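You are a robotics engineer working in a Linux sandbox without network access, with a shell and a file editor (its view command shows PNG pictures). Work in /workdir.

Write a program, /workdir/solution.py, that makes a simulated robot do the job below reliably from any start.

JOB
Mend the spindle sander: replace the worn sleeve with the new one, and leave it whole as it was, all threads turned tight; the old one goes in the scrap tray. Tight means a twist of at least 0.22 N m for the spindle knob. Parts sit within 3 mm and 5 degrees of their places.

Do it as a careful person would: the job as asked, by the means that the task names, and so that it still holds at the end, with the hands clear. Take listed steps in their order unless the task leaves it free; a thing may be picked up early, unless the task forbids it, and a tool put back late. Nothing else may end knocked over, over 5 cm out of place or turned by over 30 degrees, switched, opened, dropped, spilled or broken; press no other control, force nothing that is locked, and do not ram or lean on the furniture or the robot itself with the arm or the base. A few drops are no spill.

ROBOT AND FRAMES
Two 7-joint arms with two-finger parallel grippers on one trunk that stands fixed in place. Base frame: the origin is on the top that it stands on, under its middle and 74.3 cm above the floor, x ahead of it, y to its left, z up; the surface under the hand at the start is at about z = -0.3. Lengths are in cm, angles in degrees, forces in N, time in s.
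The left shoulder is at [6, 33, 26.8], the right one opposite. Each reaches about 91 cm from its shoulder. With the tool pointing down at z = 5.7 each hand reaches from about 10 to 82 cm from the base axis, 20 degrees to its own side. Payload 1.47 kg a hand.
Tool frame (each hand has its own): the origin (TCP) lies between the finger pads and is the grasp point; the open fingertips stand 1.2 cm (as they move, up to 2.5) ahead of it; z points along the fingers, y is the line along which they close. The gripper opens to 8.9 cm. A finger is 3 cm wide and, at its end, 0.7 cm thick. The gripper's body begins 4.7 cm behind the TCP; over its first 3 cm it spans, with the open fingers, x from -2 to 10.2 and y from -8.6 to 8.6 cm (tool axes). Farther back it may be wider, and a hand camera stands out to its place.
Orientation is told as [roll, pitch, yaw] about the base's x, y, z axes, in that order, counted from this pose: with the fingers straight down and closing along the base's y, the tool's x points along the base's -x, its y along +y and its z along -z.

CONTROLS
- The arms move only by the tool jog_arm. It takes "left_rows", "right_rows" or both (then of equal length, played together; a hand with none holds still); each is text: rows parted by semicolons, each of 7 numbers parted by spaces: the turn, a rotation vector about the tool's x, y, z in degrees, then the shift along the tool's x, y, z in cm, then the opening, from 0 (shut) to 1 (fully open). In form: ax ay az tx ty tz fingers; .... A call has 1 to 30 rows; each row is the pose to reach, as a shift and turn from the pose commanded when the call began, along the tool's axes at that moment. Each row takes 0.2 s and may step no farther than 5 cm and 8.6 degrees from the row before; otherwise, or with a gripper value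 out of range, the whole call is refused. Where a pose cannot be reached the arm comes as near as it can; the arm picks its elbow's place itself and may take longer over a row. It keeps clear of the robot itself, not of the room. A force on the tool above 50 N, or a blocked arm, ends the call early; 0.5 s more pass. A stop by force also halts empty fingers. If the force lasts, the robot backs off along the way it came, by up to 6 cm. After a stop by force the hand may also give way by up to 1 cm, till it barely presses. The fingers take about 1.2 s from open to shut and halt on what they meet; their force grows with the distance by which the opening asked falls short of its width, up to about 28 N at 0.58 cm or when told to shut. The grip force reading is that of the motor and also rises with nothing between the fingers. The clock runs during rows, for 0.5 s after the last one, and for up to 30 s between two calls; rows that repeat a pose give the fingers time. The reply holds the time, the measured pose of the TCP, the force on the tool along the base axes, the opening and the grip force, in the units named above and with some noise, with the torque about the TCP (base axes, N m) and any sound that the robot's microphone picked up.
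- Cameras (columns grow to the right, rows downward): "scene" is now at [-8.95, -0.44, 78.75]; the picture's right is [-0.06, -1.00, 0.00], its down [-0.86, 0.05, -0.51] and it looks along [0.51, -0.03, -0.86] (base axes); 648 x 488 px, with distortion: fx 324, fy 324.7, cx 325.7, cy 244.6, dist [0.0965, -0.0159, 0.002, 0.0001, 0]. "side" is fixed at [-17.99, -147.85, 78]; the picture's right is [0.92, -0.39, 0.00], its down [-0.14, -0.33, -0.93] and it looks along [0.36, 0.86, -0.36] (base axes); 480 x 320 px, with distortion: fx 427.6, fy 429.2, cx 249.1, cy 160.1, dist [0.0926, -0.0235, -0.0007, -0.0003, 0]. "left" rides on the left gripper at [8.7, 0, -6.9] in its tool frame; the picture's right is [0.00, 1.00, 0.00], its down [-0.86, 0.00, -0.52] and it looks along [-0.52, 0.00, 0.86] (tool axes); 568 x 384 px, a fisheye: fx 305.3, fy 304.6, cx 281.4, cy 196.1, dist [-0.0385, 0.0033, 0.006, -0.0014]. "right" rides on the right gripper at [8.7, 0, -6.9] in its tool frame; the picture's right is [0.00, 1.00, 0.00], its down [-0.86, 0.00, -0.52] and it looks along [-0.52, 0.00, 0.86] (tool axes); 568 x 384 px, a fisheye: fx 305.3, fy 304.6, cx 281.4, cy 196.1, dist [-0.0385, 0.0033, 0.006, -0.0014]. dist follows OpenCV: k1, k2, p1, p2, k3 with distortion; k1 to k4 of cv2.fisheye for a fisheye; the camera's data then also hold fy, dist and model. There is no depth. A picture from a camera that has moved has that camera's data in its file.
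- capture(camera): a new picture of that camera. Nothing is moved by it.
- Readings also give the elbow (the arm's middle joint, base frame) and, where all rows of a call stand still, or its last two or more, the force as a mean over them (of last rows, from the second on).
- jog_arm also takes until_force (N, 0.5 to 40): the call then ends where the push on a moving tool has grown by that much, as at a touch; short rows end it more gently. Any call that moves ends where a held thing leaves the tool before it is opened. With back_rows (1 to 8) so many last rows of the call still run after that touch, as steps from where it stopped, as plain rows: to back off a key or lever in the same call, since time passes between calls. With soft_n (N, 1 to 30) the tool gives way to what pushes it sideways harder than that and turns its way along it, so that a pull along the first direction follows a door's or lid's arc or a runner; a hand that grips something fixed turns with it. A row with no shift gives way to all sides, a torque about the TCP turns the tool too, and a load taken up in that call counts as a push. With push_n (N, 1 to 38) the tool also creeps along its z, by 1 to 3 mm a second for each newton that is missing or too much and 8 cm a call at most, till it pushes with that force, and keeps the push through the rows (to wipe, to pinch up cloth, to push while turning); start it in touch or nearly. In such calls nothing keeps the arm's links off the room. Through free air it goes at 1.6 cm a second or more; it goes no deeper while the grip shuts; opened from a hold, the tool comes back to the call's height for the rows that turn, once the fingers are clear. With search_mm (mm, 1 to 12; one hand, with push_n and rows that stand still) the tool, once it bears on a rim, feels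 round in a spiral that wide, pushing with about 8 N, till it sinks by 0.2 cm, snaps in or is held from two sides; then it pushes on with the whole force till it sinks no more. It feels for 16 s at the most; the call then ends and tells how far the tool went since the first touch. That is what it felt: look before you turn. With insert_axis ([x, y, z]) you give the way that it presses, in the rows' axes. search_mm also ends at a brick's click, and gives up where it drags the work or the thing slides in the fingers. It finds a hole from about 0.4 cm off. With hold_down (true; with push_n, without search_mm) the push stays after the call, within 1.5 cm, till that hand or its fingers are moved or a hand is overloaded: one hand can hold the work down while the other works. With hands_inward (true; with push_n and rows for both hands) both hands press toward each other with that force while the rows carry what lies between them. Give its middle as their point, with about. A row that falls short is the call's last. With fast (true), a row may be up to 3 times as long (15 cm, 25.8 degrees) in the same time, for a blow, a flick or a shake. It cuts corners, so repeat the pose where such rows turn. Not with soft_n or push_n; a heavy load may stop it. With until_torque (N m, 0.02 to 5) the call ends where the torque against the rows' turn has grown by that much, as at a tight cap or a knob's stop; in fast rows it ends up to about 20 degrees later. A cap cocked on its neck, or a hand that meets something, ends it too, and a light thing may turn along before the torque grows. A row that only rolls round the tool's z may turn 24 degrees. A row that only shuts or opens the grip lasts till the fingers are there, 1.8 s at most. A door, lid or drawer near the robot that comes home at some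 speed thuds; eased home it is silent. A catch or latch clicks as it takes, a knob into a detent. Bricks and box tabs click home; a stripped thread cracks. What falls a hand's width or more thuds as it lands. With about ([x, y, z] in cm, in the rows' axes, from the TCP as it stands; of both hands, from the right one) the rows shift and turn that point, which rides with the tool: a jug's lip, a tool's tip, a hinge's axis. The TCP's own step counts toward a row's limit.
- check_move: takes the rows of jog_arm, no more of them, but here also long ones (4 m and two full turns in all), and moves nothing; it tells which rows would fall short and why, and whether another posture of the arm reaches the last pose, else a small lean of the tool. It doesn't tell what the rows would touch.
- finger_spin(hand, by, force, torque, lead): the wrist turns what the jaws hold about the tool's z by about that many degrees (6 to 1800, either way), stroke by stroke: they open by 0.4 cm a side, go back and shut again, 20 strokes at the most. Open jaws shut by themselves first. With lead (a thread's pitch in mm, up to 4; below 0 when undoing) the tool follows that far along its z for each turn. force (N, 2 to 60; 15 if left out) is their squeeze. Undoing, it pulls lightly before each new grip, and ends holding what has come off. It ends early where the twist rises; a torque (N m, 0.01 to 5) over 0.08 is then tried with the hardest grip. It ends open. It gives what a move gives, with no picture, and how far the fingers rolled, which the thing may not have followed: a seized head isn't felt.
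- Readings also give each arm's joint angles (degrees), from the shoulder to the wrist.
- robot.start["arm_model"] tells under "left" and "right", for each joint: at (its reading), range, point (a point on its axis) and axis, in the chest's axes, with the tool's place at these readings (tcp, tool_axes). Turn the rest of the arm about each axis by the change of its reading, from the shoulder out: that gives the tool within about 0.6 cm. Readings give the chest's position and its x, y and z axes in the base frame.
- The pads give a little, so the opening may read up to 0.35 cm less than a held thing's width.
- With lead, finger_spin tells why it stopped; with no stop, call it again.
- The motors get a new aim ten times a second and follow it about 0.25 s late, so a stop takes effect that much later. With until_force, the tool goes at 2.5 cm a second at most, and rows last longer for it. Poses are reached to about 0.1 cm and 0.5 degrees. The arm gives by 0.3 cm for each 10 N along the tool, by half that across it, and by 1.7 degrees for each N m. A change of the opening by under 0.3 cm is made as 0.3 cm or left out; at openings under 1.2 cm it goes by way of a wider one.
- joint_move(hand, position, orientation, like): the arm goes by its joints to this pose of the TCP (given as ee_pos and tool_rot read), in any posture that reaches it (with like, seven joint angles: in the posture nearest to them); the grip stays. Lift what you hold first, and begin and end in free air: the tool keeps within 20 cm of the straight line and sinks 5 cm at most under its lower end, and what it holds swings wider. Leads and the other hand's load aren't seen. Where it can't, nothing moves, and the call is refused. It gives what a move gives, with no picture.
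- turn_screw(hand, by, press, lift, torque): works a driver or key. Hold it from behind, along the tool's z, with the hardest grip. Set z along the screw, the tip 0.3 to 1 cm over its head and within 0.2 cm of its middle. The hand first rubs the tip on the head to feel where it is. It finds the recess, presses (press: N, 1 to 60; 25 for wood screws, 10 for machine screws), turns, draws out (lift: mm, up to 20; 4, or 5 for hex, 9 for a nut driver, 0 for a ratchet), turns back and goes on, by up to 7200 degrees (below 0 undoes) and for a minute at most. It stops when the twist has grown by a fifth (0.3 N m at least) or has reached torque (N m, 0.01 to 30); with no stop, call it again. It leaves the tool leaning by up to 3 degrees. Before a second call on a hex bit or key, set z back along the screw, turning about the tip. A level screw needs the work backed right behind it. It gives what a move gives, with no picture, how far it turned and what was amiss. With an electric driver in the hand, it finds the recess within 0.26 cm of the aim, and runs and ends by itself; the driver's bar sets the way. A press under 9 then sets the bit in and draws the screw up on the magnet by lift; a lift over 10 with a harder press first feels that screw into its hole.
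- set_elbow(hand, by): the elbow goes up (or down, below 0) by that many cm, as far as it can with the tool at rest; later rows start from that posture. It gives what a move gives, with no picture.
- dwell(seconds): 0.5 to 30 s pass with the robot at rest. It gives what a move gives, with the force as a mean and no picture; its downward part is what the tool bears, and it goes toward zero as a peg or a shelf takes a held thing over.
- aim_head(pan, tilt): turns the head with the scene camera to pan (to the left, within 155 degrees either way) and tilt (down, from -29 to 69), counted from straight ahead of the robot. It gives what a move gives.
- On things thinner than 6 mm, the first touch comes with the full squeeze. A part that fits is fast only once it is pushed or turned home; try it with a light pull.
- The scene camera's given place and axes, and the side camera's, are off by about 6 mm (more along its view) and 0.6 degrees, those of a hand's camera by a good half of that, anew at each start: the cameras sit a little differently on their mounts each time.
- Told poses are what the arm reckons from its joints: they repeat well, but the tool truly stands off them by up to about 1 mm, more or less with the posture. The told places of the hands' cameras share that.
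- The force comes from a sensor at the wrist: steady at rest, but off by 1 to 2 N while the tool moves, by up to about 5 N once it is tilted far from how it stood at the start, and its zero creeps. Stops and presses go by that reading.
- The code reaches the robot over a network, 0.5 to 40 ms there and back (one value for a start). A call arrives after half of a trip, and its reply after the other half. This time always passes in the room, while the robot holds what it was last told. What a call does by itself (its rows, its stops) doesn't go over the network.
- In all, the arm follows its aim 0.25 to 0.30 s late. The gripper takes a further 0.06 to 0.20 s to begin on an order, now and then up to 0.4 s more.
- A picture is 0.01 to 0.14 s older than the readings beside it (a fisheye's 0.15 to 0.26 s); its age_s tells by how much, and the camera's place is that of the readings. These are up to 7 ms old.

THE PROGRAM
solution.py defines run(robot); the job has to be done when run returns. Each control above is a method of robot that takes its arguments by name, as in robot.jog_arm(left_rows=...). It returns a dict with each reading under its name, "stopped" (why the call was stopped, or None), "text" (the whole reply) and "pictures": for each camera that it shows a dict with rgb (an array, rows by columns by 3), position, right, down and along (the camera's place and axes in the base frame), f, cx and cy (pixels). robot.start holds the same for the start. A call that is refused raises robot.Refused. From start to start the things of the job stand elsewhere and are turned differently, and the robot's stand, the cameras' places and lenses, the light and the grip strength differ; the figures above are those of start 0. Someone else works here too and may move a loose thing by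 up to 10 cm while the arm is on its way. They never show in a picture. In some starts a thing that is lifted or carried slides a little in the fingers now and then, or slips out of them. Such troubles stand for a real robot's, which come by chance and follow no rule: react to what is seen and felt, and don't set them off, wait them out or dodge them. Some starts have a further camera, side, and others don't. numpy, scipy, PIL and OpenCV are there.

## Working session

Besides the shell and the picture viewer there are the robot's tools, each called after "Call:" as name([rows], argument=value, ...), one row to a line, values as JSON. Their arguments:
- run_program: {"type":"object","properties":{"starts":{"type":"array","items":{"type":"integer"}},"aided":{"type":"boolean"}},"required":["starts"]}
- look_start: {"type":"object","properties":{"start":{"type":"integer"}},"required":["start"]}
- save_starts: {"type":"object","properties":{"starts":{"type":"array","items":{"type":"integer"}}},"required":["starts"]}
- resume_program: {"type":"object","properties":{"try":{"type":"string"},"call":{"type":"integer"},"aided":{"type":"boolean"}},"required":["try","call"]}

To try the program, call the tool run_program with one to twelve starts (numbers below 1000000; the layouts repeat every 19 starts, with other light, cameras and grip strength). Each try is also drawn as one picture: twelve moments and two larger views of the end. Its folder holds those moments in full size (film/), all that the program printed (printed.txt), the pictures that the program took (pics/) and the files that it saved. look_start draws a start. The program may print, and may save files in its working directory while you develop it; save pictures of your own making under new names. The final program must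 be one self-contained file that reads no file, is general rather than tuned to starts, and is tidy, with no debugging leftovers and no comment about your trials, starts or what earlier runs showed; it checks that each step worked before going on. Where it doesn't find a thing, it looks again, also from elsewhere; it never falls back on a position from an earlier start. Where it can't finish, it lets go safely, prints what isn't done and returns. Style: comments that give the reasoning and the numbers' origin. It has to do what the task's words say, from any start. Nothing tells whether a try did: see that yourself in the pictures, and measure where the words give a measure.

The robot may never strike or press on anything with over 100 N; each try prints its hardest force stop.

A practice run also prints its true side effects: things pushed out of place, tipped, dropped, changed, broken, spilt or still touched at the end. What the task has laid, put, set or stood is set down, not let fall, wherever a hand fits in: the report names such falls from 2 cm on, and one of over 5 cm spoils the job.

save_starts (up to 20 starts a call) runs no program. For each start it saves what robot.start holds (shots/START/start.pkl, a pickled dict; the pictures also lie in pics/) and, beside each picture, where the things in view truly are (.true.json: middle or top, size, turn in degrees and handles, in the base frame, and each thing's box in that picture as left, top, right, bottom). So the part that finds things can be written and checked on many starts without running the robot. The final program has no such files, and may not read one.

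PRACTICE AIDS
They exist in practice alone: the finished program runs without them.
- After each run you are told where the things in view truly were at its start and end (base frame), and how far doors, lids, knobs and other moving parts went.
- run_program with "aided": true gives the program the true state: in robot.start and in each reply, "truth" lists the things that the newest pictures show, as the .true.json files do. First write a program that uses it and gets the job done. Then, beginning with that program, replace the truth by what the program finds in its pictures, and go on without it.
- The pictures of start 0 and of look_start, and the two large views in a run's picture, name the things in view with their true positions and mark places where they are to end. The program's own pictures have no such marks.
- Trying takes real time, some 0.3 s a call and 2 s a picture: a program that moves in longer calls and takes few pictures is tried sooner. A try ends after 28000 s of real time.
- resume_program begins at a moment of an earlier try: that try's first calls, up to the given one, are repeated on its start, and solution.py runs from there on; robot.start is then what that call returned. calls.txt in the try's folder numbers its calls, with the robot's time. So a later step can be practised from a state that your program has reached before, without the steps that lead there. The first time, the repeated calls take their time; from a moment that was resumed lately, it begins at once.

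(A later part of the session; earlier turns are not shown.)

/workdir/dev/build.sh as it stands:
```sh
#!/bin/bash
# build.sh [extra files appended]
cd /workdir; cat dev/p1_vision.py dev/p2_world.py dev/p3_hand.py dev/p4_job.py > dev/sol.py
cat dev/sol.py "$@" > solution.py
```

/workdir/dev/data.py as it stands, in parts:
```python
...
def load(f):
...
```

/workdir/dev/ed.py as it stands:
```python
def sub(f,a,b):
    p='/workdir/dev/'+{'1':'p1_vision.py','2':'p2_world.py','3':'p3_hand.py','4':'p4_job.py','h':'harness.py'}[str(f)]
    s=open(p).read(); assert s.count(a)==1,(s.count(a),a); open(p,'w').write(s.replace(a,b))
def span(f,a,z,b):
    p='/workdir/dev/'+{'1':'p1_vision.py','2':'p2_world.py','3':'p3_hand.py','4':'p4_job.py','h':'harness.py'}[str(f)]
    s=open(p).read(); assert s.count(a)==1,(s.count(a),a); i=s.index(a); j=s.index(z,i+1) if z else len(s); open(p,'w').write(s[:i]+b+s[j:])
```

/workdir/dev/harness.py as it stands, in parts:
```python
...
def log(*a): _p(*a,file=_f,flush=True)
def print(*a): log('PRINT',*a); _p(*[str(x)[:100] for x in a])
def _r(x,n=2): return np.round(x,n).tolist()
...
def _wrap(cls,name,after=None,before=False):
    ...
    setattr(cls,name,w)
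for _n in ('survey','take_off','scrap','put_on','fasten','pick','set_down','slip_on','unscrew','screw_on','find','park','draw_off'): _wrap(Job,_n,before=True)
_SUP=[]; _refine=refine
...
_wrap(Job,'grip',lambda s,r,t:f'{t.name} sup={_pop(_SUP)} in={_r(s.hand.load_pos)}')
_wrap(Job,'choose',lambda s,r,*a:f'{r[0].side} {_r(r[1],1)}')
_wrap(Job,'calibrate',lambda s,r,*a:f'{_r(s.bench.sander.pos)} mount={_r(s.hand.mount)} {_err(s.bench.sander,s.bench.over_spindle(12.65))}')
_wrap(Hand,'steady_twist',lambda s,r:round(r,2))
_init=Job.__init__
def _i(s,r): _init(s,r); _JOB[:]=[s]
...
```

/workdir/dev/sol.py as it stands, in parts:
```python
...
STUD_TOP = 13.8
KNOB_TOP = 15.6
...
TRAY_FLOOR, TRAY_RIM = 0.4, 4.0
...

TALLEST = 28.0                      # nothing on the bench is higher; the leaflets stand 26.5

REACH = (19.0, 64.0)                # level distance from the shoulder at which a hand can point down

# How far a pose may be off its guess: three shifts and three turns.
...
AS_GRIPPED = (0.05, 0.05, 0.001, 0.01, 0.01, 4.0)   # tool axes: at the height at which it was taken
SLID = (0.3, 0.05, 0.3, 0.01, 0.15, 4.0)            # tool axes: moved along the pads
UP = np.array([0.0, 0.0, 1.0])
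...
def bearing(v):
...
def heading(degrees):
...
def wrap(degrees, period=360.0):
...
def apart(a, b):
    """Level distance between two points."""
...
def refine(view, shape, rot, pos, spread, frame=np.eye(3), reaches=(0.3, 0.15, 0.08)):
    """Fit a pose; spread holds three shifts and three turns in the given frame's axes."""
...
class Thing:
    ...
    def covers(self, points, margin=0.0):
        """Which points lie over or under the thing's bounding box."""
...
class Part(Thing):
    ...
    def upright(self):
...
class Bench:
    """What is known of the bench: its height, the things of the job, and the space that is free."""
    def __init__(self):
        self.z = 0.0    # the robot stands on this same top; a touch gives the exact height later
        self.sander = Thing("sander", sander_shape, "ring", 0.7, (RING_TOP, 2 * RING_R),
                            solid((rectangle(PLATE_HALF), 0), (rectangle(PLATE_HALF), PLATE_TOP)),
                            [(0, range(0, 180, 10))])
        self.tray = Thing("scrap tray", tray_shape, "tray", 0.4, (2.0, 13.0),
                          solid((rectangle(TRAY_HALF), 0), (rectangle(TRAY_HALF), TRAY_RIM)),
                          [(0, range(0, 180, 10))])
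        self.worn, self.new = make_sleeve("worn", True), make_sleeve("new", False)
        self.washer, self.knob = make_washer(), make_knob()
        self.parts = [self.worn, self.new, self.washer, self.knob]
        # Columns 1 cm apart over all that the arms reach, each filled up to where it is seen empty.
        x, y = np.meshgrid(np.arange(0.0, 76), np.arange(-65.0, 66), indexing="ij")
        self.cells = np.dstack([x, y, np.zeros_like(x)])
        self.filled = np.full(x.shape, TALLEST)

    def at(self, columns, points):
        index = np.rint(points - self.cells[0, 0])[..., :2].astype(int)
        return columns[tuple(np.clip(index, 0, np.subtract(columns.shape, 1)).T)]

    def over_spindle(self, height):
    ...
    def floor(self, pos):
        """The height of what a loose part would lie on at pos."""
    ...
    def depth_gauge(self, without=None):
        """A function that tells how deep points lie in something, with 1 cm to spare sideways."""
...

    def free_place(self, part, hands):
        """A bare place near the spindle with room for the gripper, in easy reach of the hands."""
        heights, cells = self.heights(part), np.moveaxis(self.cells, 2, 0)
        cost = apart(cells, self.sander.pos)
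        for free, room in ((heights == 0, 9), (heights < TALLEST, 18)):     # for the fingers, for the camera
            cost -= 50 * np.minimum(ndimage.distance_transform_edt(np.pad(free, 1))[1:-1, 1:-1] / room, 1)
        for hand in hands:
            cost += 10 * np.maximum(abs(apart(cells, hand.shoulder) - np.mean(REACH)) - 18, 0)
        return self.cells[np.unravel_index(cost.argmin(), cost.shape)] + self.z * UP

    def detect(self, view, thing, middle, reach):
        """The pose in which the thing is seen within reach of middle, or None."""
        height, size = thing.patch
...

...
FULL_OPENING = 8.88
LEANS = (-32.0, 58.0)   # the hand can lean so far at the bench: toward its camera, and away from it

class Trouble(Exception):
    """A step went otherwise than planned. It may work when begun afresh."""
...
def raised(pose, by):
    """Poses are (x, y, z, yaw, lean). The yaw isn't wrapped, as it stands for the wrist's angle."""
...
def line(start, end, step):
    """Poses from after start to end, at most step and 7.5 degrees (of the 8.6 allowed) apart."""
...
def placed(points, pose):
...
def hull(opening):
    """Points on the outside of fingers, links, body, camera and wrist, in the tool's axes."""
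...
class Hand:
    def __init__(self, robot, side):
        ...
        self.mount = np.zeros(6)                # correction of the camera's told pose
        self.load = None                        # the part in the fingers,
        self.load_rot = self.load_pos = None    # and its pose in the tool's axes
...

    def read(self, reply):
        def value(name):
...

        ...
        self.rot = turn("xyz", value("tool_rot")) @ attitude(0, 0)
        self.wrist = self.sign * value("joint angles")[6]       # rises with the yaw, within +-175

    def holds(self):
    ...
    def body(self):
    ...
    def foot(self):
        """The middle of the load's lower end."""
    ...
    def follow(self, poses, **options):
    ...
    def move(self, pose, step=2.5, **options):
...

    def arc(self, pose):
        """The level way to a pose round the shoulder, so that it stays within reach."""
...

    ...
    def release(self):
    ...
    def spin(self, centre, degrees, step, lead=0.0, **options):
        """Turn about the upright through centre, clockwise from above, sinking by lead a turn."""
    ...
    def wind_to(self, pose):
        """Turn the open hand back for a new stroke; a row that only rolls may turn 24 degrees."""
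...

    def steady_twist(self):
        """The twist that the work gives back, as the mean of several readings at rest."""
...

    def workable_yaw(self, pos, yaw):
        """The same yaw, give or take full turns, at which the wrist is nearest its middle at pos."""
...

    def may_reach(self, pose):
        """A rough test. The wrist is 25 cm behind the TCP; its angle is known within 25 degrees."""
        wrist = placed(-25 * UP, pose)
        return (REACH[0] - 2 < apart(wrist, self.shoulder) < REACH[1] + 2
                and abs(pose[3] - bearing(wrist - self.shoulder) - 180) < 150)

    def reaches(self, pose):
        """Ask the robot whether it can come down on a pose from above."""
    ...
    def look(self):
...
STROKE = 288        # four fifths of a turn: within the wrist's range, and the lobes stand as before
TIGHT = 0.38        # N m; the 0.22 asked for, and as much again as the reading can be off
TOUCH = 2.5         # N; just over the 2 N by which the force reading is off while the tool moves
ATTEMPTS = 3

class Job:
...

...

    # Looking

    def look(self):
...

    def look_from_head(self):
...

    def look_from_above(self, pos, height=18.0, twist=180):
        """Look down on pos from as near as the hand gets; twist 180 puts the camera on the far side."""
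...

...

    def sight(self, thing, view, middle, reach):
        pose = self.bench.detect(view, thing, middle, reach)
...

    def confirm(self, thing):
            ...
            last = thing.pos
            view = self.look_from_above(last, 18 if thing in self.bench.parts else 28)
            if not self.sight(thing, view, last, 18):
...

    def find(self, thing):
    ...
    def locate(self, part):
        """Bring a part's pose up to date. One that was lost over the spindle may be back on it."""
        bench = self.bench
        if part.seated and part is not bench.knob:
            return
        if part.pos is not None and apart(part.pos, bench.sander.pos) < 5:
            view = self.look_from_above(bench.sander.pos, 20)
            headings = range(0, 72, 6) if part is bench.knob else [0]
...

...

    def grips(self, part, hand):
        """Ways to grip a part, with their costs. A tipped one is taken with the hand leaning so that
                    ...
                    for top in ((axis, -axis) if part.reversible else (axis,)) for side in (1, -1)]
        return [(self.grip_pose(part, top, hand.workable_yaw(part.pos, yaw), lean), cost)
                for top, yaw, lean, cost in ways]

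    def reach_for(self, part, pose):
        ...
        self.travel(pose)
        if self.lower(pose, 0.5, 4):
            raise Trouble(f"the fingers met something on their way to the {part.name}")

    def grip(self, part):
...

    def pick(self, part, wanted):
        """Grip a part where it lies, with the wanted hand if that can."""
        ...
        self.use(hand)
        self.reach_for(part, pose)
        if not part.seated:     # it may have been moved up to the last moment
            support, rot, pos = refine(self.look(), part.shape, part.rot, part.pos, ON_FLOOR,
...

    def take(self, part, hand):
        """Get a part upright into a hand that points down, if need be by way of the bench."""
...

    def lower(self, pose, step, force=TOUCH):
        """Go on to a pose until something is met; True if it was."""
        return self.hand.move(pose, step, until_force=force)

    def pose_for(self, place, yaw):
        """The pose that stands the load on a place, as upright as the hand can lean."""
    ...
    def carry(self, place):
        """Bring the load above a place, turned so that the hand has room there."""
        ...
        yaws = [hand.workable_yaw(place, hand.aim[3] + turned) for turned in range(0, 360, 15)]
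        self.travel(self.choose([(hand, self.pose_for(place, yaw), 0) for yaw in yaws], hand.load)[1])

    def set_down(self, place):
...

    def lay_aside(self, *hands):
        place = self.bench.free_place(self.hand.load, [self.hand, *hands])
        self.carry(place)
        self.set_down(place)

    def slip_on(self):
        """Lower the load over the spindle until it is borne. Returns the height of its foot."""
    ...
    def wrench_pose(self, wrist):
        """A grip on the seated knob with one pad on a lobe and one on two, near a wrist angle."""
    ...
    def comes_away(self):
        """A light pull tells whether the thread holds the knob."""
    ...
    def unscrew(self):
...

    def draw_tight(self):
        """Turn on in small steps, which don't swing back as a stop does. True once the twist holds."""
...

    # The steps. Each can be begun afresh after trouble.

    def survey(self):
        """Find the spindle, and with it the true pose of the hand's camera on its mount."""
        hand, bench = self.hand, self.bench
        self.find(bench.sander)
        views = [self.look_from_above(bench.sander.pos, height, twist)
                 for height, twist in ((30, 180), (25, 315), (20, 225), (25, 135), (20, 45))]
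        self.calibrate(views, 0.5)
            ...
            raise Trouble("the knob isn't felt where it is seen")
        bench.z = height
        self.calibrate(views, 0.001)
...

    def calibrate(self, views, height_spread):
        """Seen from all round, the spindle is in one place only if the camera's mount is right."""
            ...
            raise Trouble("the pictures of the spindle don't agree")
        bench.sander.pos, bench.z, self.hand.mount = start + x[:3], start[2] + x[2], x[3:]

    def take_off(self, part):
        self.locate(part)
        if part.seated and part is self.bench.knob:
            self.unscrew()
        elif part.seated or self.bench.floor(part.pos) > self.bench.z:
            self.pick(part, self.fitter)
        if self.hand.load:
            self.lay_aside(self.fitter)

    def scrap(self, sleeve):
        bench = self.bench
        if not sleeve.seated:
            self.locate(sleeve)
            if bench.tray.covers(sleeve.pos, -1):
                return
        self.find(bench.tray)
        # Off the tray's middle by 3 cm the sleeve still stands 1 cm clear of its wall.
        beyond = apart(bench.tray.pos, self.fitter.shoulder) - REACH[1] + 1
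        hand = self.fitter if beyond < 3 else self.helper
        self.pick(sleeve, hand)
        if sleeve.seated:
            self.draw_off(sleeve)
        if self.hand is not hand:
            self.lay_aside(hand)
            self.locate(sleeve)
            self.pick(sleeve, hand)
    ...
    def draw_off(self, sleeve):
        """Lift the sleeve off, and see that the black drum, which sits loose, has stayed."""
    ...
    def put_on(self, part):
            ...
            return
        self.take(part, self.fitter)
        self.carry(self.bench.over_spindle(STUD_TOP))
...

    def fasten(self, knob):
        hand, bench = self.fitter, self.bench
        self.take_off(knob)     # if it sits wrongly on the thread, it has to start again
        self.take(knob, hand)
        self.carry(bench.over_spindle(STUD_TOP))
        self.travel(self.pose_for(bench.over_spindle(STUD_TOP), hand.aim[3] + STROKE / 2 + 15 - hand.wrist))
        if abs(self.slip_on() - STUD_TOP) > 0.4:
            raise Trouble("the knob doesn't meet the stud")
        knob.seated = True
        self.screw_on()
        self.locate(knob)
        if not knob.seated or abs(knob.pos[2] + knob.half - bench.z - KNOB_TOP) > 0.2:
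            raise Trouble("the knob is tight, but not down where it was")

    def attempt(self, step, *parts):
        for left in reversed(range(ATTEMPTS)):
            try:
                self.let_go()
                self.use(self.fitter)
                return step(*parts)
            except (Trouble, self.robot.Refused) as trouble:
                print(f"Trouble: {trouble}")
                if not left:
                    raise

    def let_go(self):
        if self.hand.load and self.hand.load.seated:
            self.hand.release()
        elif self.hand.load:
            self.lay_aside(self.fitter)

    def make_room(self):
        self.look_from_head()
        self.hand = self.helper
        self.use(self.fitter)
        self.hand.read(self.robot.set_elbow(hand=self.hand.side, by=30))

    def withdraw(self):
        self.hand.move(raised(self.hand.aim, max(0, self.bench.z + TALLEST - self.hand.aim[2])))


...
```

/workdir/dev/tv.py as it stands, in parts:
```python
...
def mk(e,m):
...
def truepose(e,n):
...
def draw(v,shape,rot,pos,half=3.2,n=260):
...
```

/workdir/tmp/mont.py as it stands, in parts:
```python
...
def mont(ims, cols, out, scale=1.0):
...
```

```bash
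cd /workdir && dev/build.sh && cat > tmp/k1.py <<'E'
import sys; sys.path.insert(0,'dev')
from tv import *
L=load('runs/016_start0/log.pkl'); ims=[]
for i in (27,28,29,30):
    e=L[i]; v=mk(e,e['mount']); rot,pos=truepose(e,'spindle knob'); t=e['T']['spindle knob']
    print(i,t['centre'],t['yaw'],'tcp',e['p'],'tool yaw',round(bearing(e['R'][:,1])-90,1),'in',np.round((pos-e['p'])@e['R'],2),'spindle',np.round(e['sander'][1],2))
    for sp in (AS_GRIPPED,SLID,(.3,.3,.3,.01,.01,8)):
        s,r,p=refine(v,knob_shape,rot,pos,sp,e['R']); print('   ',round(s,2),np.round(p-pos,2),round(wrap(bearing(r[:,0])-t['yaw'],72),1))
    ims.append(draw(v,knob_shape,r,p,n=300))
mont(ims,4,'tmp/m.png',1)
E
python3 tmp/k1.py
```

```text
27 [49.4, 19.1, 0.9] 6.0 tcp [49.28 19.07  2.57] tool yaw -203.9 in [-0.03 -0.01  1.67] spindle [33.96  0.53 -0.3 ]
    0.7 [-0.04  0.   -0.  ] 1.2
    0.77 [ 0.16 -0.09  0.16] -0.1
    0.77 [ 0.16 -0.09  0.16] -0.1
28 [34.0, 0.5, 15.7] 132.0 tcp [33.82  0.63 17.34] tool yaw -68.3 in [-0.32  0.16  1.64] spindle [33.96  0.53 -0.3 ]
    0.74 [-0.01  0.01 -0.  ] 0.5
    0.79 [-0.1   0.22  0.16] -0.2
    0.79 [-0.09  0.22  0.16] -0.2
29 [33.9, 0.5, 15.1] 132.0 tcp [33.7   0.53 16.66] tool yaw -68.3 in [-0.23  0.22  1.56] spindle [33.96  0.53 -0.3 ]
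    0.76 [-0.07 -0.   -0.  ] -0.2
    0.77 [-0.12  0.12  0.1 ] -0.2
    0.77 [-0.12  0.12  0.1 ] -0.3
30 [33.9, 0.7, 14.8] 133.0 tcp [33.81  0.56 16.47] tool yaw -68.3 in [-0.03  0.18  1.67] spindle [33.96  0.53 -0.3 ]
    0.75 [-0.09 -0.   -0.  ] 0.1
    0.75 [-0.14  0.12  0.1 ] 0.1
    0.75 [-0.14  0.12  0.1 ] 0.1
```

View /workdir/tmp/m.png

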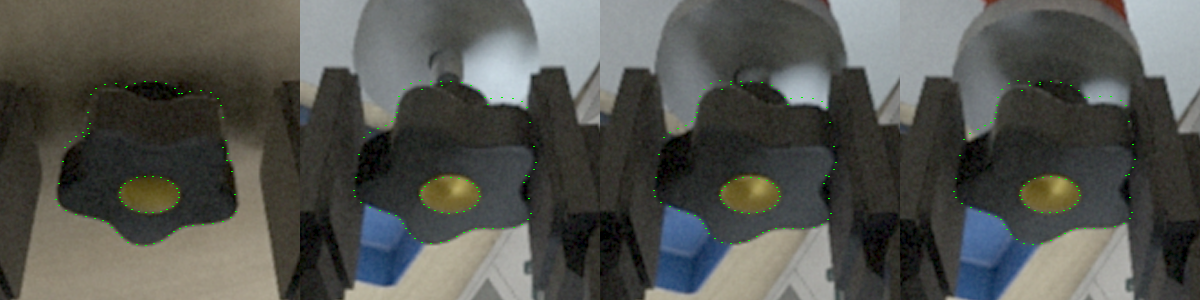

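```bash
cd /workdir/dev && cp -r /workdir/dev /workdir/tmp/dev_ctx2 && python3 - <<'E'
from ed import *
# ---- constants
sub(1,'''TALLEST = 28.0                      # nothing on the bench is higher; the leaflets stand 26.5

REACH = (19.0, 64.0)                # level distance from the shoulder at which a hand can point down
''','''TALLEST = 28.0                      # nothing on the bench is higher; the leaflets stand 26.5
WALL = 33.0                         # room behind the spindle: it is bolted down 38 or more from the wall
REACH = (20.5, 66.0)                # level distance from the shoulder at which a wrist works freely
''')
# ---- bench
sub(2,'''        self.z = 0.0    # the robot stands on this same top; a touch gives the exact height later
''','')
sub(2,'''    def at(self, columns, points):''','''    @property
    def z(self):
        """The bench's height. The robot stands on the same top, so it is near 0 until measured."""
        return 0.0 if self.sander.pos is None else self.sander.pos[2]

    def off_wall(self, points):
        return self.sander.pos is None or points[:, 0].max() < self.sander.pos[0] + WALL

    def at(self, columns, points):''')
span(2,'    def free_place(','    def detect(','''    def free_place(self, part, hands, shunned):
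        """A bare place near the spindle with room for the gripper, in easy reach of the hands."""
        heights, cells = self.heights(part), np.moveaxis(self.cells, 2, 0)
        heights[cells[0] > self.sander.pos[0] + WALL] = TALLEST
        cost = apart(cells, self.sander.pos)
        for free, room in ((heights == 0, 9), (heights < TALLEST, 18)):     # for the fingers, for the camera
            cost -= 50 * np.minimum(ndimage.distance_transform_edt(np.pad(free, 1))[1:-1, 1:-1] / room, 1)
        for hand in hands:
            cost += 10 * np.maximum(abs(apart(cells, hand.shoulder) - np.mean(REACH)) - 17, 0)
        for place in shunned:
            cost += 20 * (apart(cells, place) < 6)
        return self.cells[np.unravel_index(cost.argmin(), cost.shape)] + self.z * UP

''')
# ---- hand
sub(3,'''        self.load = None                        # the part''','''        self.spindle = None                     # where this arm finds the spindle
        self.load = None                        # the part''')
sub(3,'''        self.wrist = self.sign * value("joint angles")[6]       # rises with the yaw, within +-175
''','''        self.swing = value("joint angles")[2]                   # near 0 with the elbow up
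        self.wrist = self.sign * value("joint angles")[6]       # rises with the yaw, within +-175
''')
span(3,'    def steady_twist(','    def workable_yaw(','''    def raise_elbow(self):
        self.read(self.robot.set_elbow(hand=self.side, by=30))

''')
sub(3,'REACH[0] - 2 < apart(wrist, self.shoulder) < REACH[1] + 2','REACH[0] < apart(wrist, self.shoulder) < REACH[1]')
# ---- job
span(4,'TIGHT =','    # Looking','''TIGHT = 0.37        # N m; the 0.22 asked for, and the 0.15 by which a reading can be off
TOUCH = 2.5         # N; just over the 2 N by which the force reading is off while the tool moves
ATTEMPTS = 6


class Job:
    """One hand at a time is over the bench, while the other stands aside."""

    def __init__(self, robot):
        self.robot, self.bench = robot, Bench()
        self.left, self.right = Hand(robot, "left"), Hand(robot, "right")
        self.hand, self.idle = self.left, self.right
        self.worker = self.left             # the hand whose step this is; the other may have to help
        self.chosen, self.failed = [], []   # the pose chosen last, and those that ended in trouble

    # Getting about

    def travel(self, pose):
        """Rise, and go over everything on the way until the hand is above the pose."""
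        hand, bench = self.hand, self.bench
        way = np.vstack([hand.aim, hand.arc(pose)])
        depth = bench.depth_gauge(hand.load)
        bodies = [placed(hand.body(), p) for p in way]
        clear = way[:, 2] + 1 + [max(depth(b).max(), bench.z + STUD_TOP - b[:, 2].min()) for b in bodies]
        clear[[0, -1]] = np.maximum(clear[[0, -1]], [hand.aim[2], pose[2]])
        row = np.arange(len(way))
        way[:, 2] = np.max(clear - 2 * abs(row[:, None] - row), axis=1)     # 2 cm a row up or down
        end = raised(way[-1], clear[-1] - way[-1, 2])
        hand.follow(np.vstack([line(hand.aim, way[0], 1.2 if hand.load else 2.5), way, line(way[-1], end, 2)]))
        if abs(hand.swing) > 45:    # a low elbow would sweep over the bench
            hand.raise_elbow()

    def use(self, hand):
        """Change hands. The one that leaves stands out at its own side, with the elbow up."""
        leaving = self.hand
        if hand is not leaving:
            outward = 50 * leaving.sign
            twist = np.clip(leaving.aim[3] - bearing(leaving.pos - leaving.shoulder), 60, 300)
            self.travel(np.array([*(leaving.shoulder + 38 * heading(outward))[:2], TALLEST + 8, outward + twist, 0]))
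            leaving.raise_elbow()
            self.hand, self.idle = hand, leaving

    def can_go(self, pose):
        hand = self.hand
        return (hand.may_reach(pose) and all(self.bench.off_wall(placed(hull(6), p)) for p in hand.arc(pose)[-6:])
                and hand.reaches(pose))

    def choose(self, options, part):
        """Of (pose, cost) options, the cheapest that has room and is in reach; None if none is."""
        hand, depth = self.hand, self.bench.depth_gauge(part)

        def cost(option):
            pose, own_cost = option
            crowded = np.sum(depth(placed(hull(part.width + 1.5), pose)) > 0.2)
            turning = abs(pose[3] - hand.aim[3]) + abs(pose[3] - bearing(pose[:3] - hand.shoulder) - 180)
            failures = sum(apart(pose, old) < 1 and abs(pose - old)[3:].max() < 25 for old in self.failed)
            return own_cost + 40 * np.sqrt(crowded) + turning / 20 + 30 * failures

        ranked = sorted((option for option in options if hand.may_reach(option[0])), key=cost)
        for pose, _ in ranked[:30]:
            if self.can_go(pose):
                self.chosen = [pose]
                return pose
        return None

''')
span(4,'    def look_from_above(','    def sight(','''    def look_from_above(self, pos, height, twist=180):
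        """Look down on pos from as near as the hand gets; twist 180 puts the camera on the far side."""
        shoulder = self.hand.shoulder
        angle = bearing(pos - shoulder)
        for radius in np.arange(np.clip(apart(pos, shoulder), REACH[0] + 2, REACH[1] - 5), REACH[0], -5):
            pose = np.array([*(shoulder + radius * heading(angle))[:2], self.bench.z + height, angle + twist, 0])
            if self.can_go(pose):
                self.travel(pose)
                break
        return self.look()

    def look_at(self, pos, height, twist=180):
        """The same, with the other hand if the place is far over on its side."""
        if apart(pos, self.hand.shoulder) > apart(pos, self.idle.shoulder) + 25:
            self.use(self.idle)
        return self.look_from_above(pos, height, twist)

    def other_views(self, pos):
        yield self.look_from_head()
        if pos is not None:
            for twist in (70, 290):
                yield self.look_at(pos, 26, twist)
        for x, y in ((45, 15), (18, 8), (28, 45), (50, 40), (45, -10), (30, -30), (15, -12)):
            for twist in (180, 70):
                yield self.look_at(np.array([x, y, 0]), 30, twist)

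''')
sub(4,'view = self.look_from_above(last, 18 if','view = self.look_at(last, 18 if')
sub(4,'''        if part.seated and part is not bench.knob:
            return
''','''        if part.seated and part is not bench.knob:
            part.pos = bench.over_spindle(part.seat + part.half)
            return
''')
sub(4,'def grips(self, part, hand):','def grips(self, part):')
sub(4,'top, hand.workable_yaw(part.pos, yaw)','top, self.hand.workable_yaw(part.pos, yaw)')
span(4,'    def pick(','        self.reach_for(part, pose)\n        if not part.seated','''    def pick(self, part):
        """Grip a part where it lies; with the other hand if the worker can't."""
        for hand in sorted((self.left, self.right), key=lambda hand: hand is not self.worker):
            self.use(hand)
            pose = self.choose(self.grips(part), part)
            if pose is not None:
                break
        else:
            raise Trouble(f"no hand can get at the {part.name}")
''')
span(4,'    def take(self','    def pose_for(','''    def take(self, part):
        """Get a part upright into the worker as that points down, if need be by way of the bench."""
        for _ in range(6):
            self.pick(part)
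            if self.hand is self.worker and part.upright() and self.hand.aim[4] == 0:
                return
            self.lay_aside()
            self.find(part)
        raise Trouble(f"the {part.name} can't be stood up")

''')
sub(4,'''        self.travel(self.choose([(hand, self.pose_for(place, yaw), 0) for yaw in yaws], hand.load)[1])
''','''        pose = self.choose([(self.pose_for(place, yaw), 0) for yaw in yaws], hand.load)
        if pose is None:
            self.chosen = [self.pose_for(place, 0)]
            raise Trouble(f"the hand can't get there with the {hand.load.name}")
        self.travel(pose)
''')
sub(4,'''    def lay_aside(self, *hands):
        place = self.bench.free_place(self.hand.load, [self.hand, *hands])''','''    def lay_aside(self):
        place = self.bench.free_place(self.hand.load, {self.hand, self.worker}, self.failed)''')
s=open('p4_job.py').read().replace('if self.lower(pose, 0.5, 4):','if hand.lower(pose, 0.5, 4):').replace('self.lower(','hand.lower('); open('p4_job.py','w').write(s)
sub(4,'''TOUCH = 2.5         # N; just over the 2 N by which the force reading is off while the tool moves
''','')
sub(3,'''LEANS = (''','''TOUCH = 2.5             # N; just over the 2 N by which the force reading is off while the tool moves
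LEANS = (''')
sub(3,'''    def arc(self''','''    def lower(self, pose, step, force=TOUCH):
        """Go on to a pose until something is met; True if it was."""
        return self.move(pose, step, until_force=force)

    def arc(self''')
span(4,'    def draw_tight(','    # The steps.','''    def run_down(self):
        """One stroke under a light push, which follows the thread. True if the knob went stiff."""
        hand = self.hand
        return hand.spin(self.bench.sander.pos, hand.wrist + STROKE / 2, 12, push_n=3, until_torque=0.15)

    def start_thread(self):
        """Set the knob on the stud and turn it; it is let go only when the thread has caught."""
        hand, stud = self.hand, self.bench.over_spindle(STUD_TOP)
        self.carry(stud)
        for _ in range(3):
            self.travel(self.pose_for(stud, hand.aim[3] + STROKE / 2 + 15 - hand.wrist))
            if abs(self.slip_on() - STUD_TOP) < 0.4:
                self.run_down()
                if not self.comes_away():
                    hand.load.seated = True
                    return
        raise Trouble("the knob doesn't catch the thread")

    def draw_tight(self):
        """Turn on in small steps, which don't swing back as a stop does. The twist is read as each
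        step ends, before the pads relax. True once it is there in two of three readings."""
        hand, twists = self.hand, [0.0, 0.0]
        while hand.wrist > -STROKE / 2 - 15 and len(twists) < 40:
            hand.spin(self.bench.sander.pos, 4, 4)
            twists.append(hand.moment[2])
            if np.median(twists[-3:]) > TIGHT:
                return True
        return False

    def screw_down(self):
        hand, bench, knob = self.hand, self.bench, self.bench.knob
        for _ in range(14):
            hand.release()
            knob.pos[:2] = bench.sander.pos[:2]
            hand.wind_to(self.wrench_pose(STROKE / 2))
            self.grip(knob)
            if self.run_down():
                if hand.foot()[2] - bench.z > knob.seat + 0.4:      # forcing it would strip the thread
                    raise Trouble("the knob jams before it is down")
                if self.draw_tight():
                    hand.release()
                    return
        raise Trouble("the knob doesn't get tight")

''')
span(4,'    def survey(','        views = [','''    def survey(self, thing):
        """Find the spindle, the true pose of the worker's camera on its mount, and a thing near by."""
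        hand, bench = self.hand, self.bench
        if bench.sander.pos is None or self.failed:
            self.find(bench.sander)
            self.use(hand)
''')
span(4,'        bench.z = height','    def calibrate(','''        bench.sander.pos = np.array([*bench.sander.pos[:2], height])
        self.calibrate(views, 0.001)
        for part in (bench.worn, bench.washer, bench.knob):
            part.pos = bench.over_spindle(part.seat + part.half)
        if not any(self.sight(thing, view, bench.sander.pos, 35) for view in views):
            self.find(thing)

''')
sub(4,'bench.sander.pos, bench.z, self.hand.mount = start + x[:3], start[2] + x[2], x[3:]','''bench.sander.pos = self.hand.spindle = start + x[:3]
        self.hand.mount = x[3:]''')
sub(4,'''            self.hand, self.idle = hand, leaving
''','''            self.hand, self.idle = hand, leaving
        if hand.spindle is not None:    # each arm is off in its own way, by up to 1 mm
            self.bench.sander.pos = hand.spindle
''')
span(4,'    def take_off(','        self.carry(place)\n        view','''    def take_off(self, part):
        self.locate(part)
        if part.seated and part is self.bench.knob:
            self.unscrew()
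        elif part.seated or self.bench.floor(part.pos) > self.bench.z:
            self.pick(part)
        if self.hand.load:
            self.lay_aside()
            self.find(part)

    def scrap(self, sleeve):
        bench, shoulder = self.bench, self.worker.shoulder
        self.find(bench.tray)
        self.locate(sleeve)
        if bench.tray.covers(sleeve.pos, -1):
            return
        if sleeve.seated:
            self.pick(sleeve)
            self.draw_off(sleeve)
        else:
            self.take(sleeve)
        # Close to the arm's foot, use the tray's far half: 3 cm off its middle is still 1 cm from its wall.
        outward = np.clip(REACH[0] + 0.5 - apart(bench.tray.pos, shoulder), 0, 3)
        place = bench.tray.pos + outward * heading(bearing(bench.tray.pos - shoulder)) + TRAY_FLOOR * UP
''')
sub(4,'self.take(part, self.fitter)','self.take(part)')
span(4,'    def fasten(',None,'''    def fasten(self, knob):
        bench = self.bench
        self.take_off(knob)     # if it sits wrongly on the thread, it has to start again
        self.take(knob)
        self.start_thread()
        self.screw_down()
        self.locate(knob)
        if not knob.seated or abs(knob.pos[2] + knob.half - bench.z - KNOB_TOP) > 0.2:
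            raise Trouble("the knob is tight, but not down where it was")

    def attempt(self, hand, step, thing):
        """True once the step has worked."""
        self.worker, self.failed = hand, []
        for _ in range(ATTEMPTS):
            self.chosen = []
            try:
                self.let_go()
                self.use(hand)
                step(thing)
                return True
            except (Trouble, self.robot.Refused) as trouble:
                print(f"Trouble: {trouble}")
                self.failed += self.chosen
        return False

    def let_go(self):
        if self.hand.load and self.hand.load.seated:
            self.hand.release()
        elif self.hand.load:
            self.lay_aside()

    def withdraw(self):
        """Rise clear of everything. What couldn't be laid aside is first stood on what is below it."""
        hand = self.hand
        if hand.load:
            hand.lower(raised(hand.aim, self.bench.z - hand.aim[2]), 0.4)
            hand.release()
        hand.move(raised(hand.aim, max(0, self.bench.z + TALLEST - hand.aim[2])))


def run(robot):
    job = Job(robot)
    bench, left, right = job.bench, job.left, job.right
    # The tray stands on the sander's right and the new sleeve on its left: each hand serves its side.
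    steps = [("find the sander and the scrap tray", right, job.survey, bench.tray),
             ("find the new sleeve", left, job.survey, bench.new),
             ("take off the knob", left, job.take_off, bench.knob),
             ("take off the washer", left, job.take_off, bench.washer),
             ("put the worn sleeve in the scrap tray", right, job.scrap, bench.worn),
             ("put on the new sleeve", left, job.put_on, bench.new),
             ("put back the washer", left, job.put_on, bench.washer),
             ("screw the knob tight", left, job.fasten, bench.knob)]
    while steps and job.attempt(*steps[0][1:]):
        steps.pop(0)
    undone = [step[0] for step in steps]
    for name, last_move in (("lay aside what is held", job.let_go), ("draw the hand clear", job.withdraw)):
        try:
            last_move()
        except (Trouble, robot.Refused):
            undone.append(name)
    if undone:
        print("Not done: " + "; ".join(undone) + ".")
    else:
        print("The sander has its new sleeve and the knob is tight; the worn sleeve is in the scrap tray.")
''')
sub(4,'''        if bench.sander.pos is None or self.failed:
            self.find(bench.sander)
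            self.use(hand)
''','''        self.find(bench.sander)
        self.use(hand)
''')
sub('h',"'screw_on','find','park',","'screw_down','start_thread','find',")
sub('h',"""lambda s,r,*a:f'{r[0].side} {_r(r[1],1)}')""","""lambda s,r,*a:f'{s.hand.side} {r is not None and _r(r,1)}')""")
sub('h',"_wrap(Hand,'steady_twist',lambda s,r:round(r,2))\n","_wrap(Job,'run_down',lambda s,r:f'{r} foot={s.hand.foot()[2]-s.bench.z:.2f}')\n_wrap(Job,'draw_tight',lambda s,r:r)\n")
E
cd .. && dev/build.sh dev/harness.py && python3 -c "import solution" && python3 -m pyflakes dev/sol.py
```

```text
python3.13: No module named pyflakes
```

Call:
run_program(starts=[1,12,16,4,10,5], aided=true)

```text
start 1: the program ran to its end; ended at 532 s after 313 calls; force stops 0; side effects: none; picture: runs/019_start1/film.png
truly, at the start (base frame, cm): new sleeve middle [17.1, 27.2, 3.2], turned -20.0 degrees; drum washer middle [22.2, 4.1, 12.0], turned -87.0 degrees; spindle knob middle [22.2, 4.0, 13.7], turned -87.0 degrees; worn sleeve middle [22.2, 4.1, 7.8], turned -87.0 degrees; scrap tray top [23.2, -17.8, -0.2], turned -87.0 degrees; leaflet middle [43.6, -21.1, 12.6], turned -85.0 degrees; pale diagonal middle [31.1, 46.1, 1.3], turned -87.0 degrees; pale diagonal middle [26.6, 45.9, 1.3], turned -87.0 degrees; pale diagonal middle [22.1, 45.7, 1.3], turned -87.0 degrees; diagonal holder middle [24.3, 45.8, 0.2], turned -87.0 degrees; pale diagonal middle [17.6, 45.5, 1.3], turned -87.0 degrees
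truly, at the end (base frame, cm): new sleeve middle [22.1, 4.2, 7.8], turned -20.0 degrees; drum washer middle [22.1, 4.1, 12.0], turned -134.0 degrees; spindle knob middle [22.0, 4.1, 13.7], turned -170.0 degrees; worn sleeve middle [23.3, -17.7, 3.6], turned -87.0 degrees; scrap tray top [23.2, -17.8, -0.2], turned -87.0 degrees; scrap tray middle [23.2, -17.8, 1.4], turned -87.0 degrees; leaflet middle [43.6, -21.1, 12.6], turned -85.0 degrees
The sander has its new sleeve and the knob is tight; the worn sleeve is in the scrap tray.

start 12: the program ran to its end; ended at 512 s after 330 calls; force stops 0; side effects: none; picture: runs/019_start12/film.png
truly, at the start (base frame, cm): new sleeve middle [17.4, 20.1, 3.0], turned -30.0 degrees; drum washer middle [24.7, 0.3, 11.8], turned -85.0 degrees; spindle knob middle [24.7, 0.2, 13.5], turned -85.0 degrees; worn sleeve middle [24.7, 0.3, 7.6], turned -85.0 degrees; scrap tray top [26.5, -21.6, -0.4], turned -85.0 degrees; leaflet middle [49.2, -18.2, 12.4], turned -76.0 degrees; scrap tray middle [26.5, -21.6, 1.2], turned -85.0 degrees
truly, at the end (base frame, cm): new sleeve middle [24.6, 0.4, 7.6], turned -72.0 degrees; drum washer middle [24.7, 0.3, 11.8], turned -56.0 degrees; spindle knob middle [24.5, 0.3, 13.5], turned -160.0 degrees; worn sleeve middle [26.6, -21.5, 3.4], turned -56.0 degrees; scrap tray top [26.5, -21.6, -0.4], turned -85.0 degrees; scrap tray middle [26.5, -21.6, 1.2], turned -85.0 degrees; leaflet middle [49.2, -18.2, 12.4], turned -76.0 degrees
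Trouble: the hand can't get there with the new sleeve
The sander has its new sleeve and the knob is tight; the worn sleeve is in the scrap tray.

start 16: the program ran to its end; ended at 601 s after 411 calls; force stops 0; side effects: none; picture: runs/019_start16/film.png
truly, at the start (base frame, cm): new sleeve middle [36.6, 5.0, 3.1], turned 69.0 degrees; drum washer middle [26.7, -7.3, 11.9], turned -93.0 degrees; spindle knob middle [26.7, -7.5, 13.6], turned -93.0 degrees; worn sleeve middle [26.7, -7.3, 7.7], turned -93.0 degrees; scrap tray top [25.7, -29.3, -0.3], turned -93.0 degrees; leaflet middle [46.2, -36.2, 12.5], turned -96.0 degrees; scrap tray middle [25.7, -29.3, 1.3], turned -93.0 degrees
truly, at the end (base frame, cm): new sleeve middle [26.7, -7.4, 7.7], turned 78.0 degrees; drum washer middle [26.7, -7.4, 11.9], turned -45.0 degrees; spindle knob middle [26.6, -7.4, 13.6], turned -157.0 degrees; worn sleeve middle [26.6, -28.9, 3.5], turned -51.0 degrees; scrap tray top [25.7, -29.3, -0.3], turned -93.0 degrees; scrap tray middle [25.7, -29.3, 1.3], turned -93.0 degrees; leaflet middle [46.2, -36.2, 12.5], turned -96.0 degrees
Trouble: the pictures of the spindle don't agree
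The sander has its new sleeve and the knob is tight; the worn sleeve is in the scrap tray.

start 4: the program ran to its end; ended at 538 s after 325 calls; force stops 0; side effects: none; picture: runs/019_start4/film.png
truly, at the start (base frame, cm): new sleeve middle [40.3, 11.1, 3.4], turned 23.0 degrees; drum washer middle [25.8, 0.9, 12.2], turned -97.0 degrees; spindle knob middle [25.8, 0.8, 13.9], turned -97.0 degrees; worn sleeve middle [25.8, 0.9, 8.0], turned -97.0 degrees; scrap tray top [23.1, -20.9, 0.0], turned -97.0 degrees; leaflet middle [45.8, -28.0, 12.8], turned -100.0 degrees; pale diagonal middle [41.5, 40.8, 1.5], turned -97.0 degrees; scrap tray middle [23.1, -20.9, 1.6], turned -97.0 degrees; pale diagonal middle [37.0, 41.4, 1.5], turned -97.0 degrees
truly, at the end (base frame, cm): new sleeve middle [25.8, 1.0, 8.0], turned 41.0 degrees; drum washer middle [25.7, 1.0, 12.2], turned -127.0 degrees; spindle knob middle [25.8, 1.1, 13.9], turned 81.0 degrees; worn sleeve middle [23.5, -20.9, 3.8], turned -101.0 degrees; scrap tray top [23.1, -20.9, 0.0], turned -97.0 degrees; scrap tray middle [23.1, -20.9, 1.6], turned -97.0 degrees; leaflet middle [45.8, -28.0, 12.8], turned -100.0 degrees
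Trouble: the new sleeve doesn't go down to its seat
The sander has its new sleeve and the knob is tight; the worn sleeve is in the scrap tray.

start 10: the program ran to its end; ended at 524 s after 318 calls; force stops 0; side effects: none; picture: runs/019_start10/film.png
truly, at the start (base frame, cm): new sleeve middle [35.3, 30.2, 2.9], turned 118.0 degrees; drum washer middle [33.0, 13.1, 11.7], turned -89.0 degrees; spindle knob middle [33.0, 13.0, 13.4], turned -89.0 degrees; worn sleeve middle [33.0, 13.1, 7.5], turned -89.0 degrees; scrap tray top [33.5, -8.9, -0.5], turned -89.0 degrees; leaflet middle [60.3, -7.5, 12.4], turned -85.0 degrees; scrap tray middle [33.5, -8.9, 1.1], turned -89.0 degrees; pale diagonal middle [38.3, 54.8, 1.0], turned -89.0 degrees; pale diagonal middle [33.8, 54.7, 1.0], turned -89.0 degrees; pale diagonal middle [42.8, 54.9, 1.0], turned -89.0 degrees; pale diagonal middle [29.3, 54.6, 1.0], turned -89.0 degrees; diagonal holder middle [36.0, 54.7, -0.1], turned -89.0 degrees
truly, at the end (base frame, cm): new sleeve middle [32.9, 13.2, 7.5], turned 93.0 degrees; drum washer middle [32.9, 13.1, 11.7], turned -40.0 degrees; spindle knob middle [33.0, 13.3, 13.4], turned 91.0 degrees; worn sleeve middle [33.2, -9.2, 3.3], turned -86.0 degrees; scrap tray top [33.5, -8.9, -0.5], turned -89.0 degrees; scrap tray middle [33.5, -8.9, 1.1], turned -89.0 degrees; leaflet middle [60.3, -7.5, 12.4], turned -85.0 degrees
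Trouble: the washer is no longer where it was seen
Trouble: the washer is no longer in the fingers
The sander has its new sleeve and the knob is tight; the worn sleeve is in the scrap tray.

start 5: the program ran to its end; ended at 483 s after 299 calls; force stops 0; side effects: none; picture: runs/019_start5/film.png
truly, at the start (base frame, cm): new sleeve middle [25.2, 20.8, 3.4], turned -116.0 degrees; drum washer middle [34.5, -0.3, 12.2], turned -86.0 degrees; spindle knob middle [34.5, -0.5, 13.9], turned -86.0 degrees; worn sleeve middle [34.5, -0.3, 8.0], turned -86.0 degrees; scrap tray top [36.0, -22.3, 0.0], turned -86.0 degrees; scrap tray middle [36.0, -22.3, 1.6], turned -86.0 degrees; leaflet middle [58.6, -19.1, 12.8], turned -81.0 degrees
truly, at the end (base frame, cm): new sleeve middle [34.4, -0.2, 8.0], turned -131.0 degrees; drum washer middle [34.5, -0.3, 12.2], turned -118.0 degrees; spindle knob middle [34.6, -0.3, 13.9], turned 1.0 degrees; worn sleeve middle [36.5, -22.3, 3.8], turned 19.0 degrees; scrap tray top [36.0, -22.3, 0.0], turned -86.0 degrees; scrap tray middle [36.0, -22.3, 1.6], turned -86.0 degrees; leaflet middle [58.6, -19.1, 12.8], turned -81.0 degrees
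The sander has its new sleeve and the knob is tight; the worn sleeve is in the scrap tray.
```

```bash
cd /workdir && cat > tmp/tight.py <<'E'
import sys,re,glob
for f in sorted(glob.glob(f'runs/{sys.argv[1]}_*/log.txt')):
    L=open(f).read().split('\n'); i=max(k for k,l in enumerate(L) if l.startswith('start_thread')) if any(l.startswith('start_thread') for l in L) else None
    if i is None: continue
    out=[];on=False
    for l in L[i:]:
        if 'run_down' in l: on='True' in l; out.append(('S' if on else 'r')+l.split('foot=')[1])
        elif 'draw_tight' in l: on=False; out.append(l.split()[1][0])
        elif on and 'mz=' in l: out.append(re.search(r'mz=(\S+)',l)[1].replace('0.','.'))
    print(f.split('/')[1],' '.join(out))
E
python3 tmp/tight.py 019; grep -h calibrate runs/019_*/log.txt | cut -c12-140 | awk 'NR%2==0'; grep -B8 'PRINT Tr' runs/019_start12/log.txt | cut -c1-230
```

```text
019_start1 r13.79 r13.70 r13.61 r13.51 r13.41 r13.34 S13.25 .2 .45 .63 T
019_start10 r13.75 r13.67 r13.57 r13.48 r13.38 r13.28 S13.22 .06 .17 .55 .64 T
019_start12 r13.68 r13.58 r13.49 r13.38 r13.28 r13.18 S13.12 .05 .44 .39 T
019_start16 r13.53 r13.42 r13.33 r13.26 r13.13 r13.04 S12.95 .62 .64 T
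019_start4 r13.72 r13.62 r13.52 r13.39 r13.33 r13.24 S13.16 .22 .34 .38 .55 T
019_start5 r13.50 r13.38 r13.29 r13.19 r13.09 r12.96 S12.90 .16 .17 .18 .21 .22 .24 .28 .34 .41 .42 T
 [22.18, 4.16, -0.63] mount=[-0.03, -0.05, 0.26, -0.18, 0.13, 0.11] err=[-0.02, 0.06, 0.02] truetilt=0
 [22.18, 4.15, -0.63] mount=[0.26, 0.22, -0.06, -0.4, 0.31, 0.16] err=[-0.02, 0.05, 0.02] truetilt=0
 [33.03, 13.13, -0.91] mount=[-0.04, -0.08, 0.4, -0.3, 0.04, 0.05] err=[0.03, 0.03, 0.04] truetilt=0
 [33.01, 13.14, -0.92] mount=[0.03, -0.09, 0.58, 0.28, 0.11, 0.05] err=[0.01, 0.04, 0.03] truetilt=0
 [24.69, 0.26, -0.84] mount=[-0.13, -0.28, 0.4, -0.45, 0.06, 0.07] err=[-0.01, -0.04, 0.01] truetilt=0
 [24.67, 0.32, -0.84] mount=[0.24, 0.21, -0.25, -0.39, 0.17, 0.04] err=[-0.03, 0.02, 0.01] truetilt=0
 [26.71, -7.34, -0.79] mount=[-0.19, -0.17, -0.59, -0.05, 0.59, 0.45] err=[0.01, -0.04, -0.04] truetilt=0
 [26.75, -7.28, -0.78] mount=[-0.21, 0.06, -0.33, -0.14, -0.05, -0.02] err=[0.05, 0.02, -0.03] truetilt=0
 [25.79, 0.97, -0.38] mount=[0.29, 0.06, 0.76, -0.27, 0.31, 0.13] err=[-0.01, 0.07, 0.07] truetilt=0
 [25.8, 0.91, -0.37] mount=[0.09, 0.17, -0.02, 0.2, 0.05, -0.02] err=[0.0, 0.01, 0.08] truetilt=0
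 [34.42, -0.38, -0.51] mount=[0.08, -0.22, 1.03, 0.11, -0.13, -0.07] err=[-0.08, -0.08, -0.06] truetilt=0
 [34.5, -0.3, -0.41] mount=[-0.01, -0.16, 0.67, -0.18, 0.08, 0.06] err=[0.0, 0.0, 0.04] truetilt=0
    200 check left left hand would fall short: row 6, 7, 8, 9 (row 6: the arm would meet the other arm; short by 3.9 cm and 15.0 degrees; another posture of the arm reaches the la
    201 check left left hand would fall short: row 7 (row 7: the arm would meet the other arm; short by 0.7 cm and 3.0 degrees; another posture of the arm reaches the last pose)
    202 check left left hand would fall short: row 4, 5, 6, 7 (row 4: the arm would meet the other arm; short by 3.6 cm and 1.0 degrees; no clear posture reaches the last pose fro
    203 check left left hand would fall short: row 4, 5, 6, 7 (row 4: the arm would meet the other arm; short by 9.8 cm and 17.0 degrees; no clear posture reaches the last pose fr
    204 check left left hand would fall short: row 4, 5, 6, 7 (row 4: the arm would meet the other arm; short by 3.7 cm and 3.0 degrees; no clear posture reaches the last pose fro
    205 check left left hand would fall short: row 4, 5, 6, 7 (row 4: the arm would meet the other arm; short by 8.6 cm and 12.0 degrees; no clear posture reaches the last pose fr
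    206 check left left hand would fall short: row 4, 5, 6, 7 (row 4: the arm would meet the other arm; short by 6.2 cm and 7.0 degrees; no clear posture reaches the last pose fro
  choose left False
PRINT Trouble: the hand can't get there with the new sleeve
```

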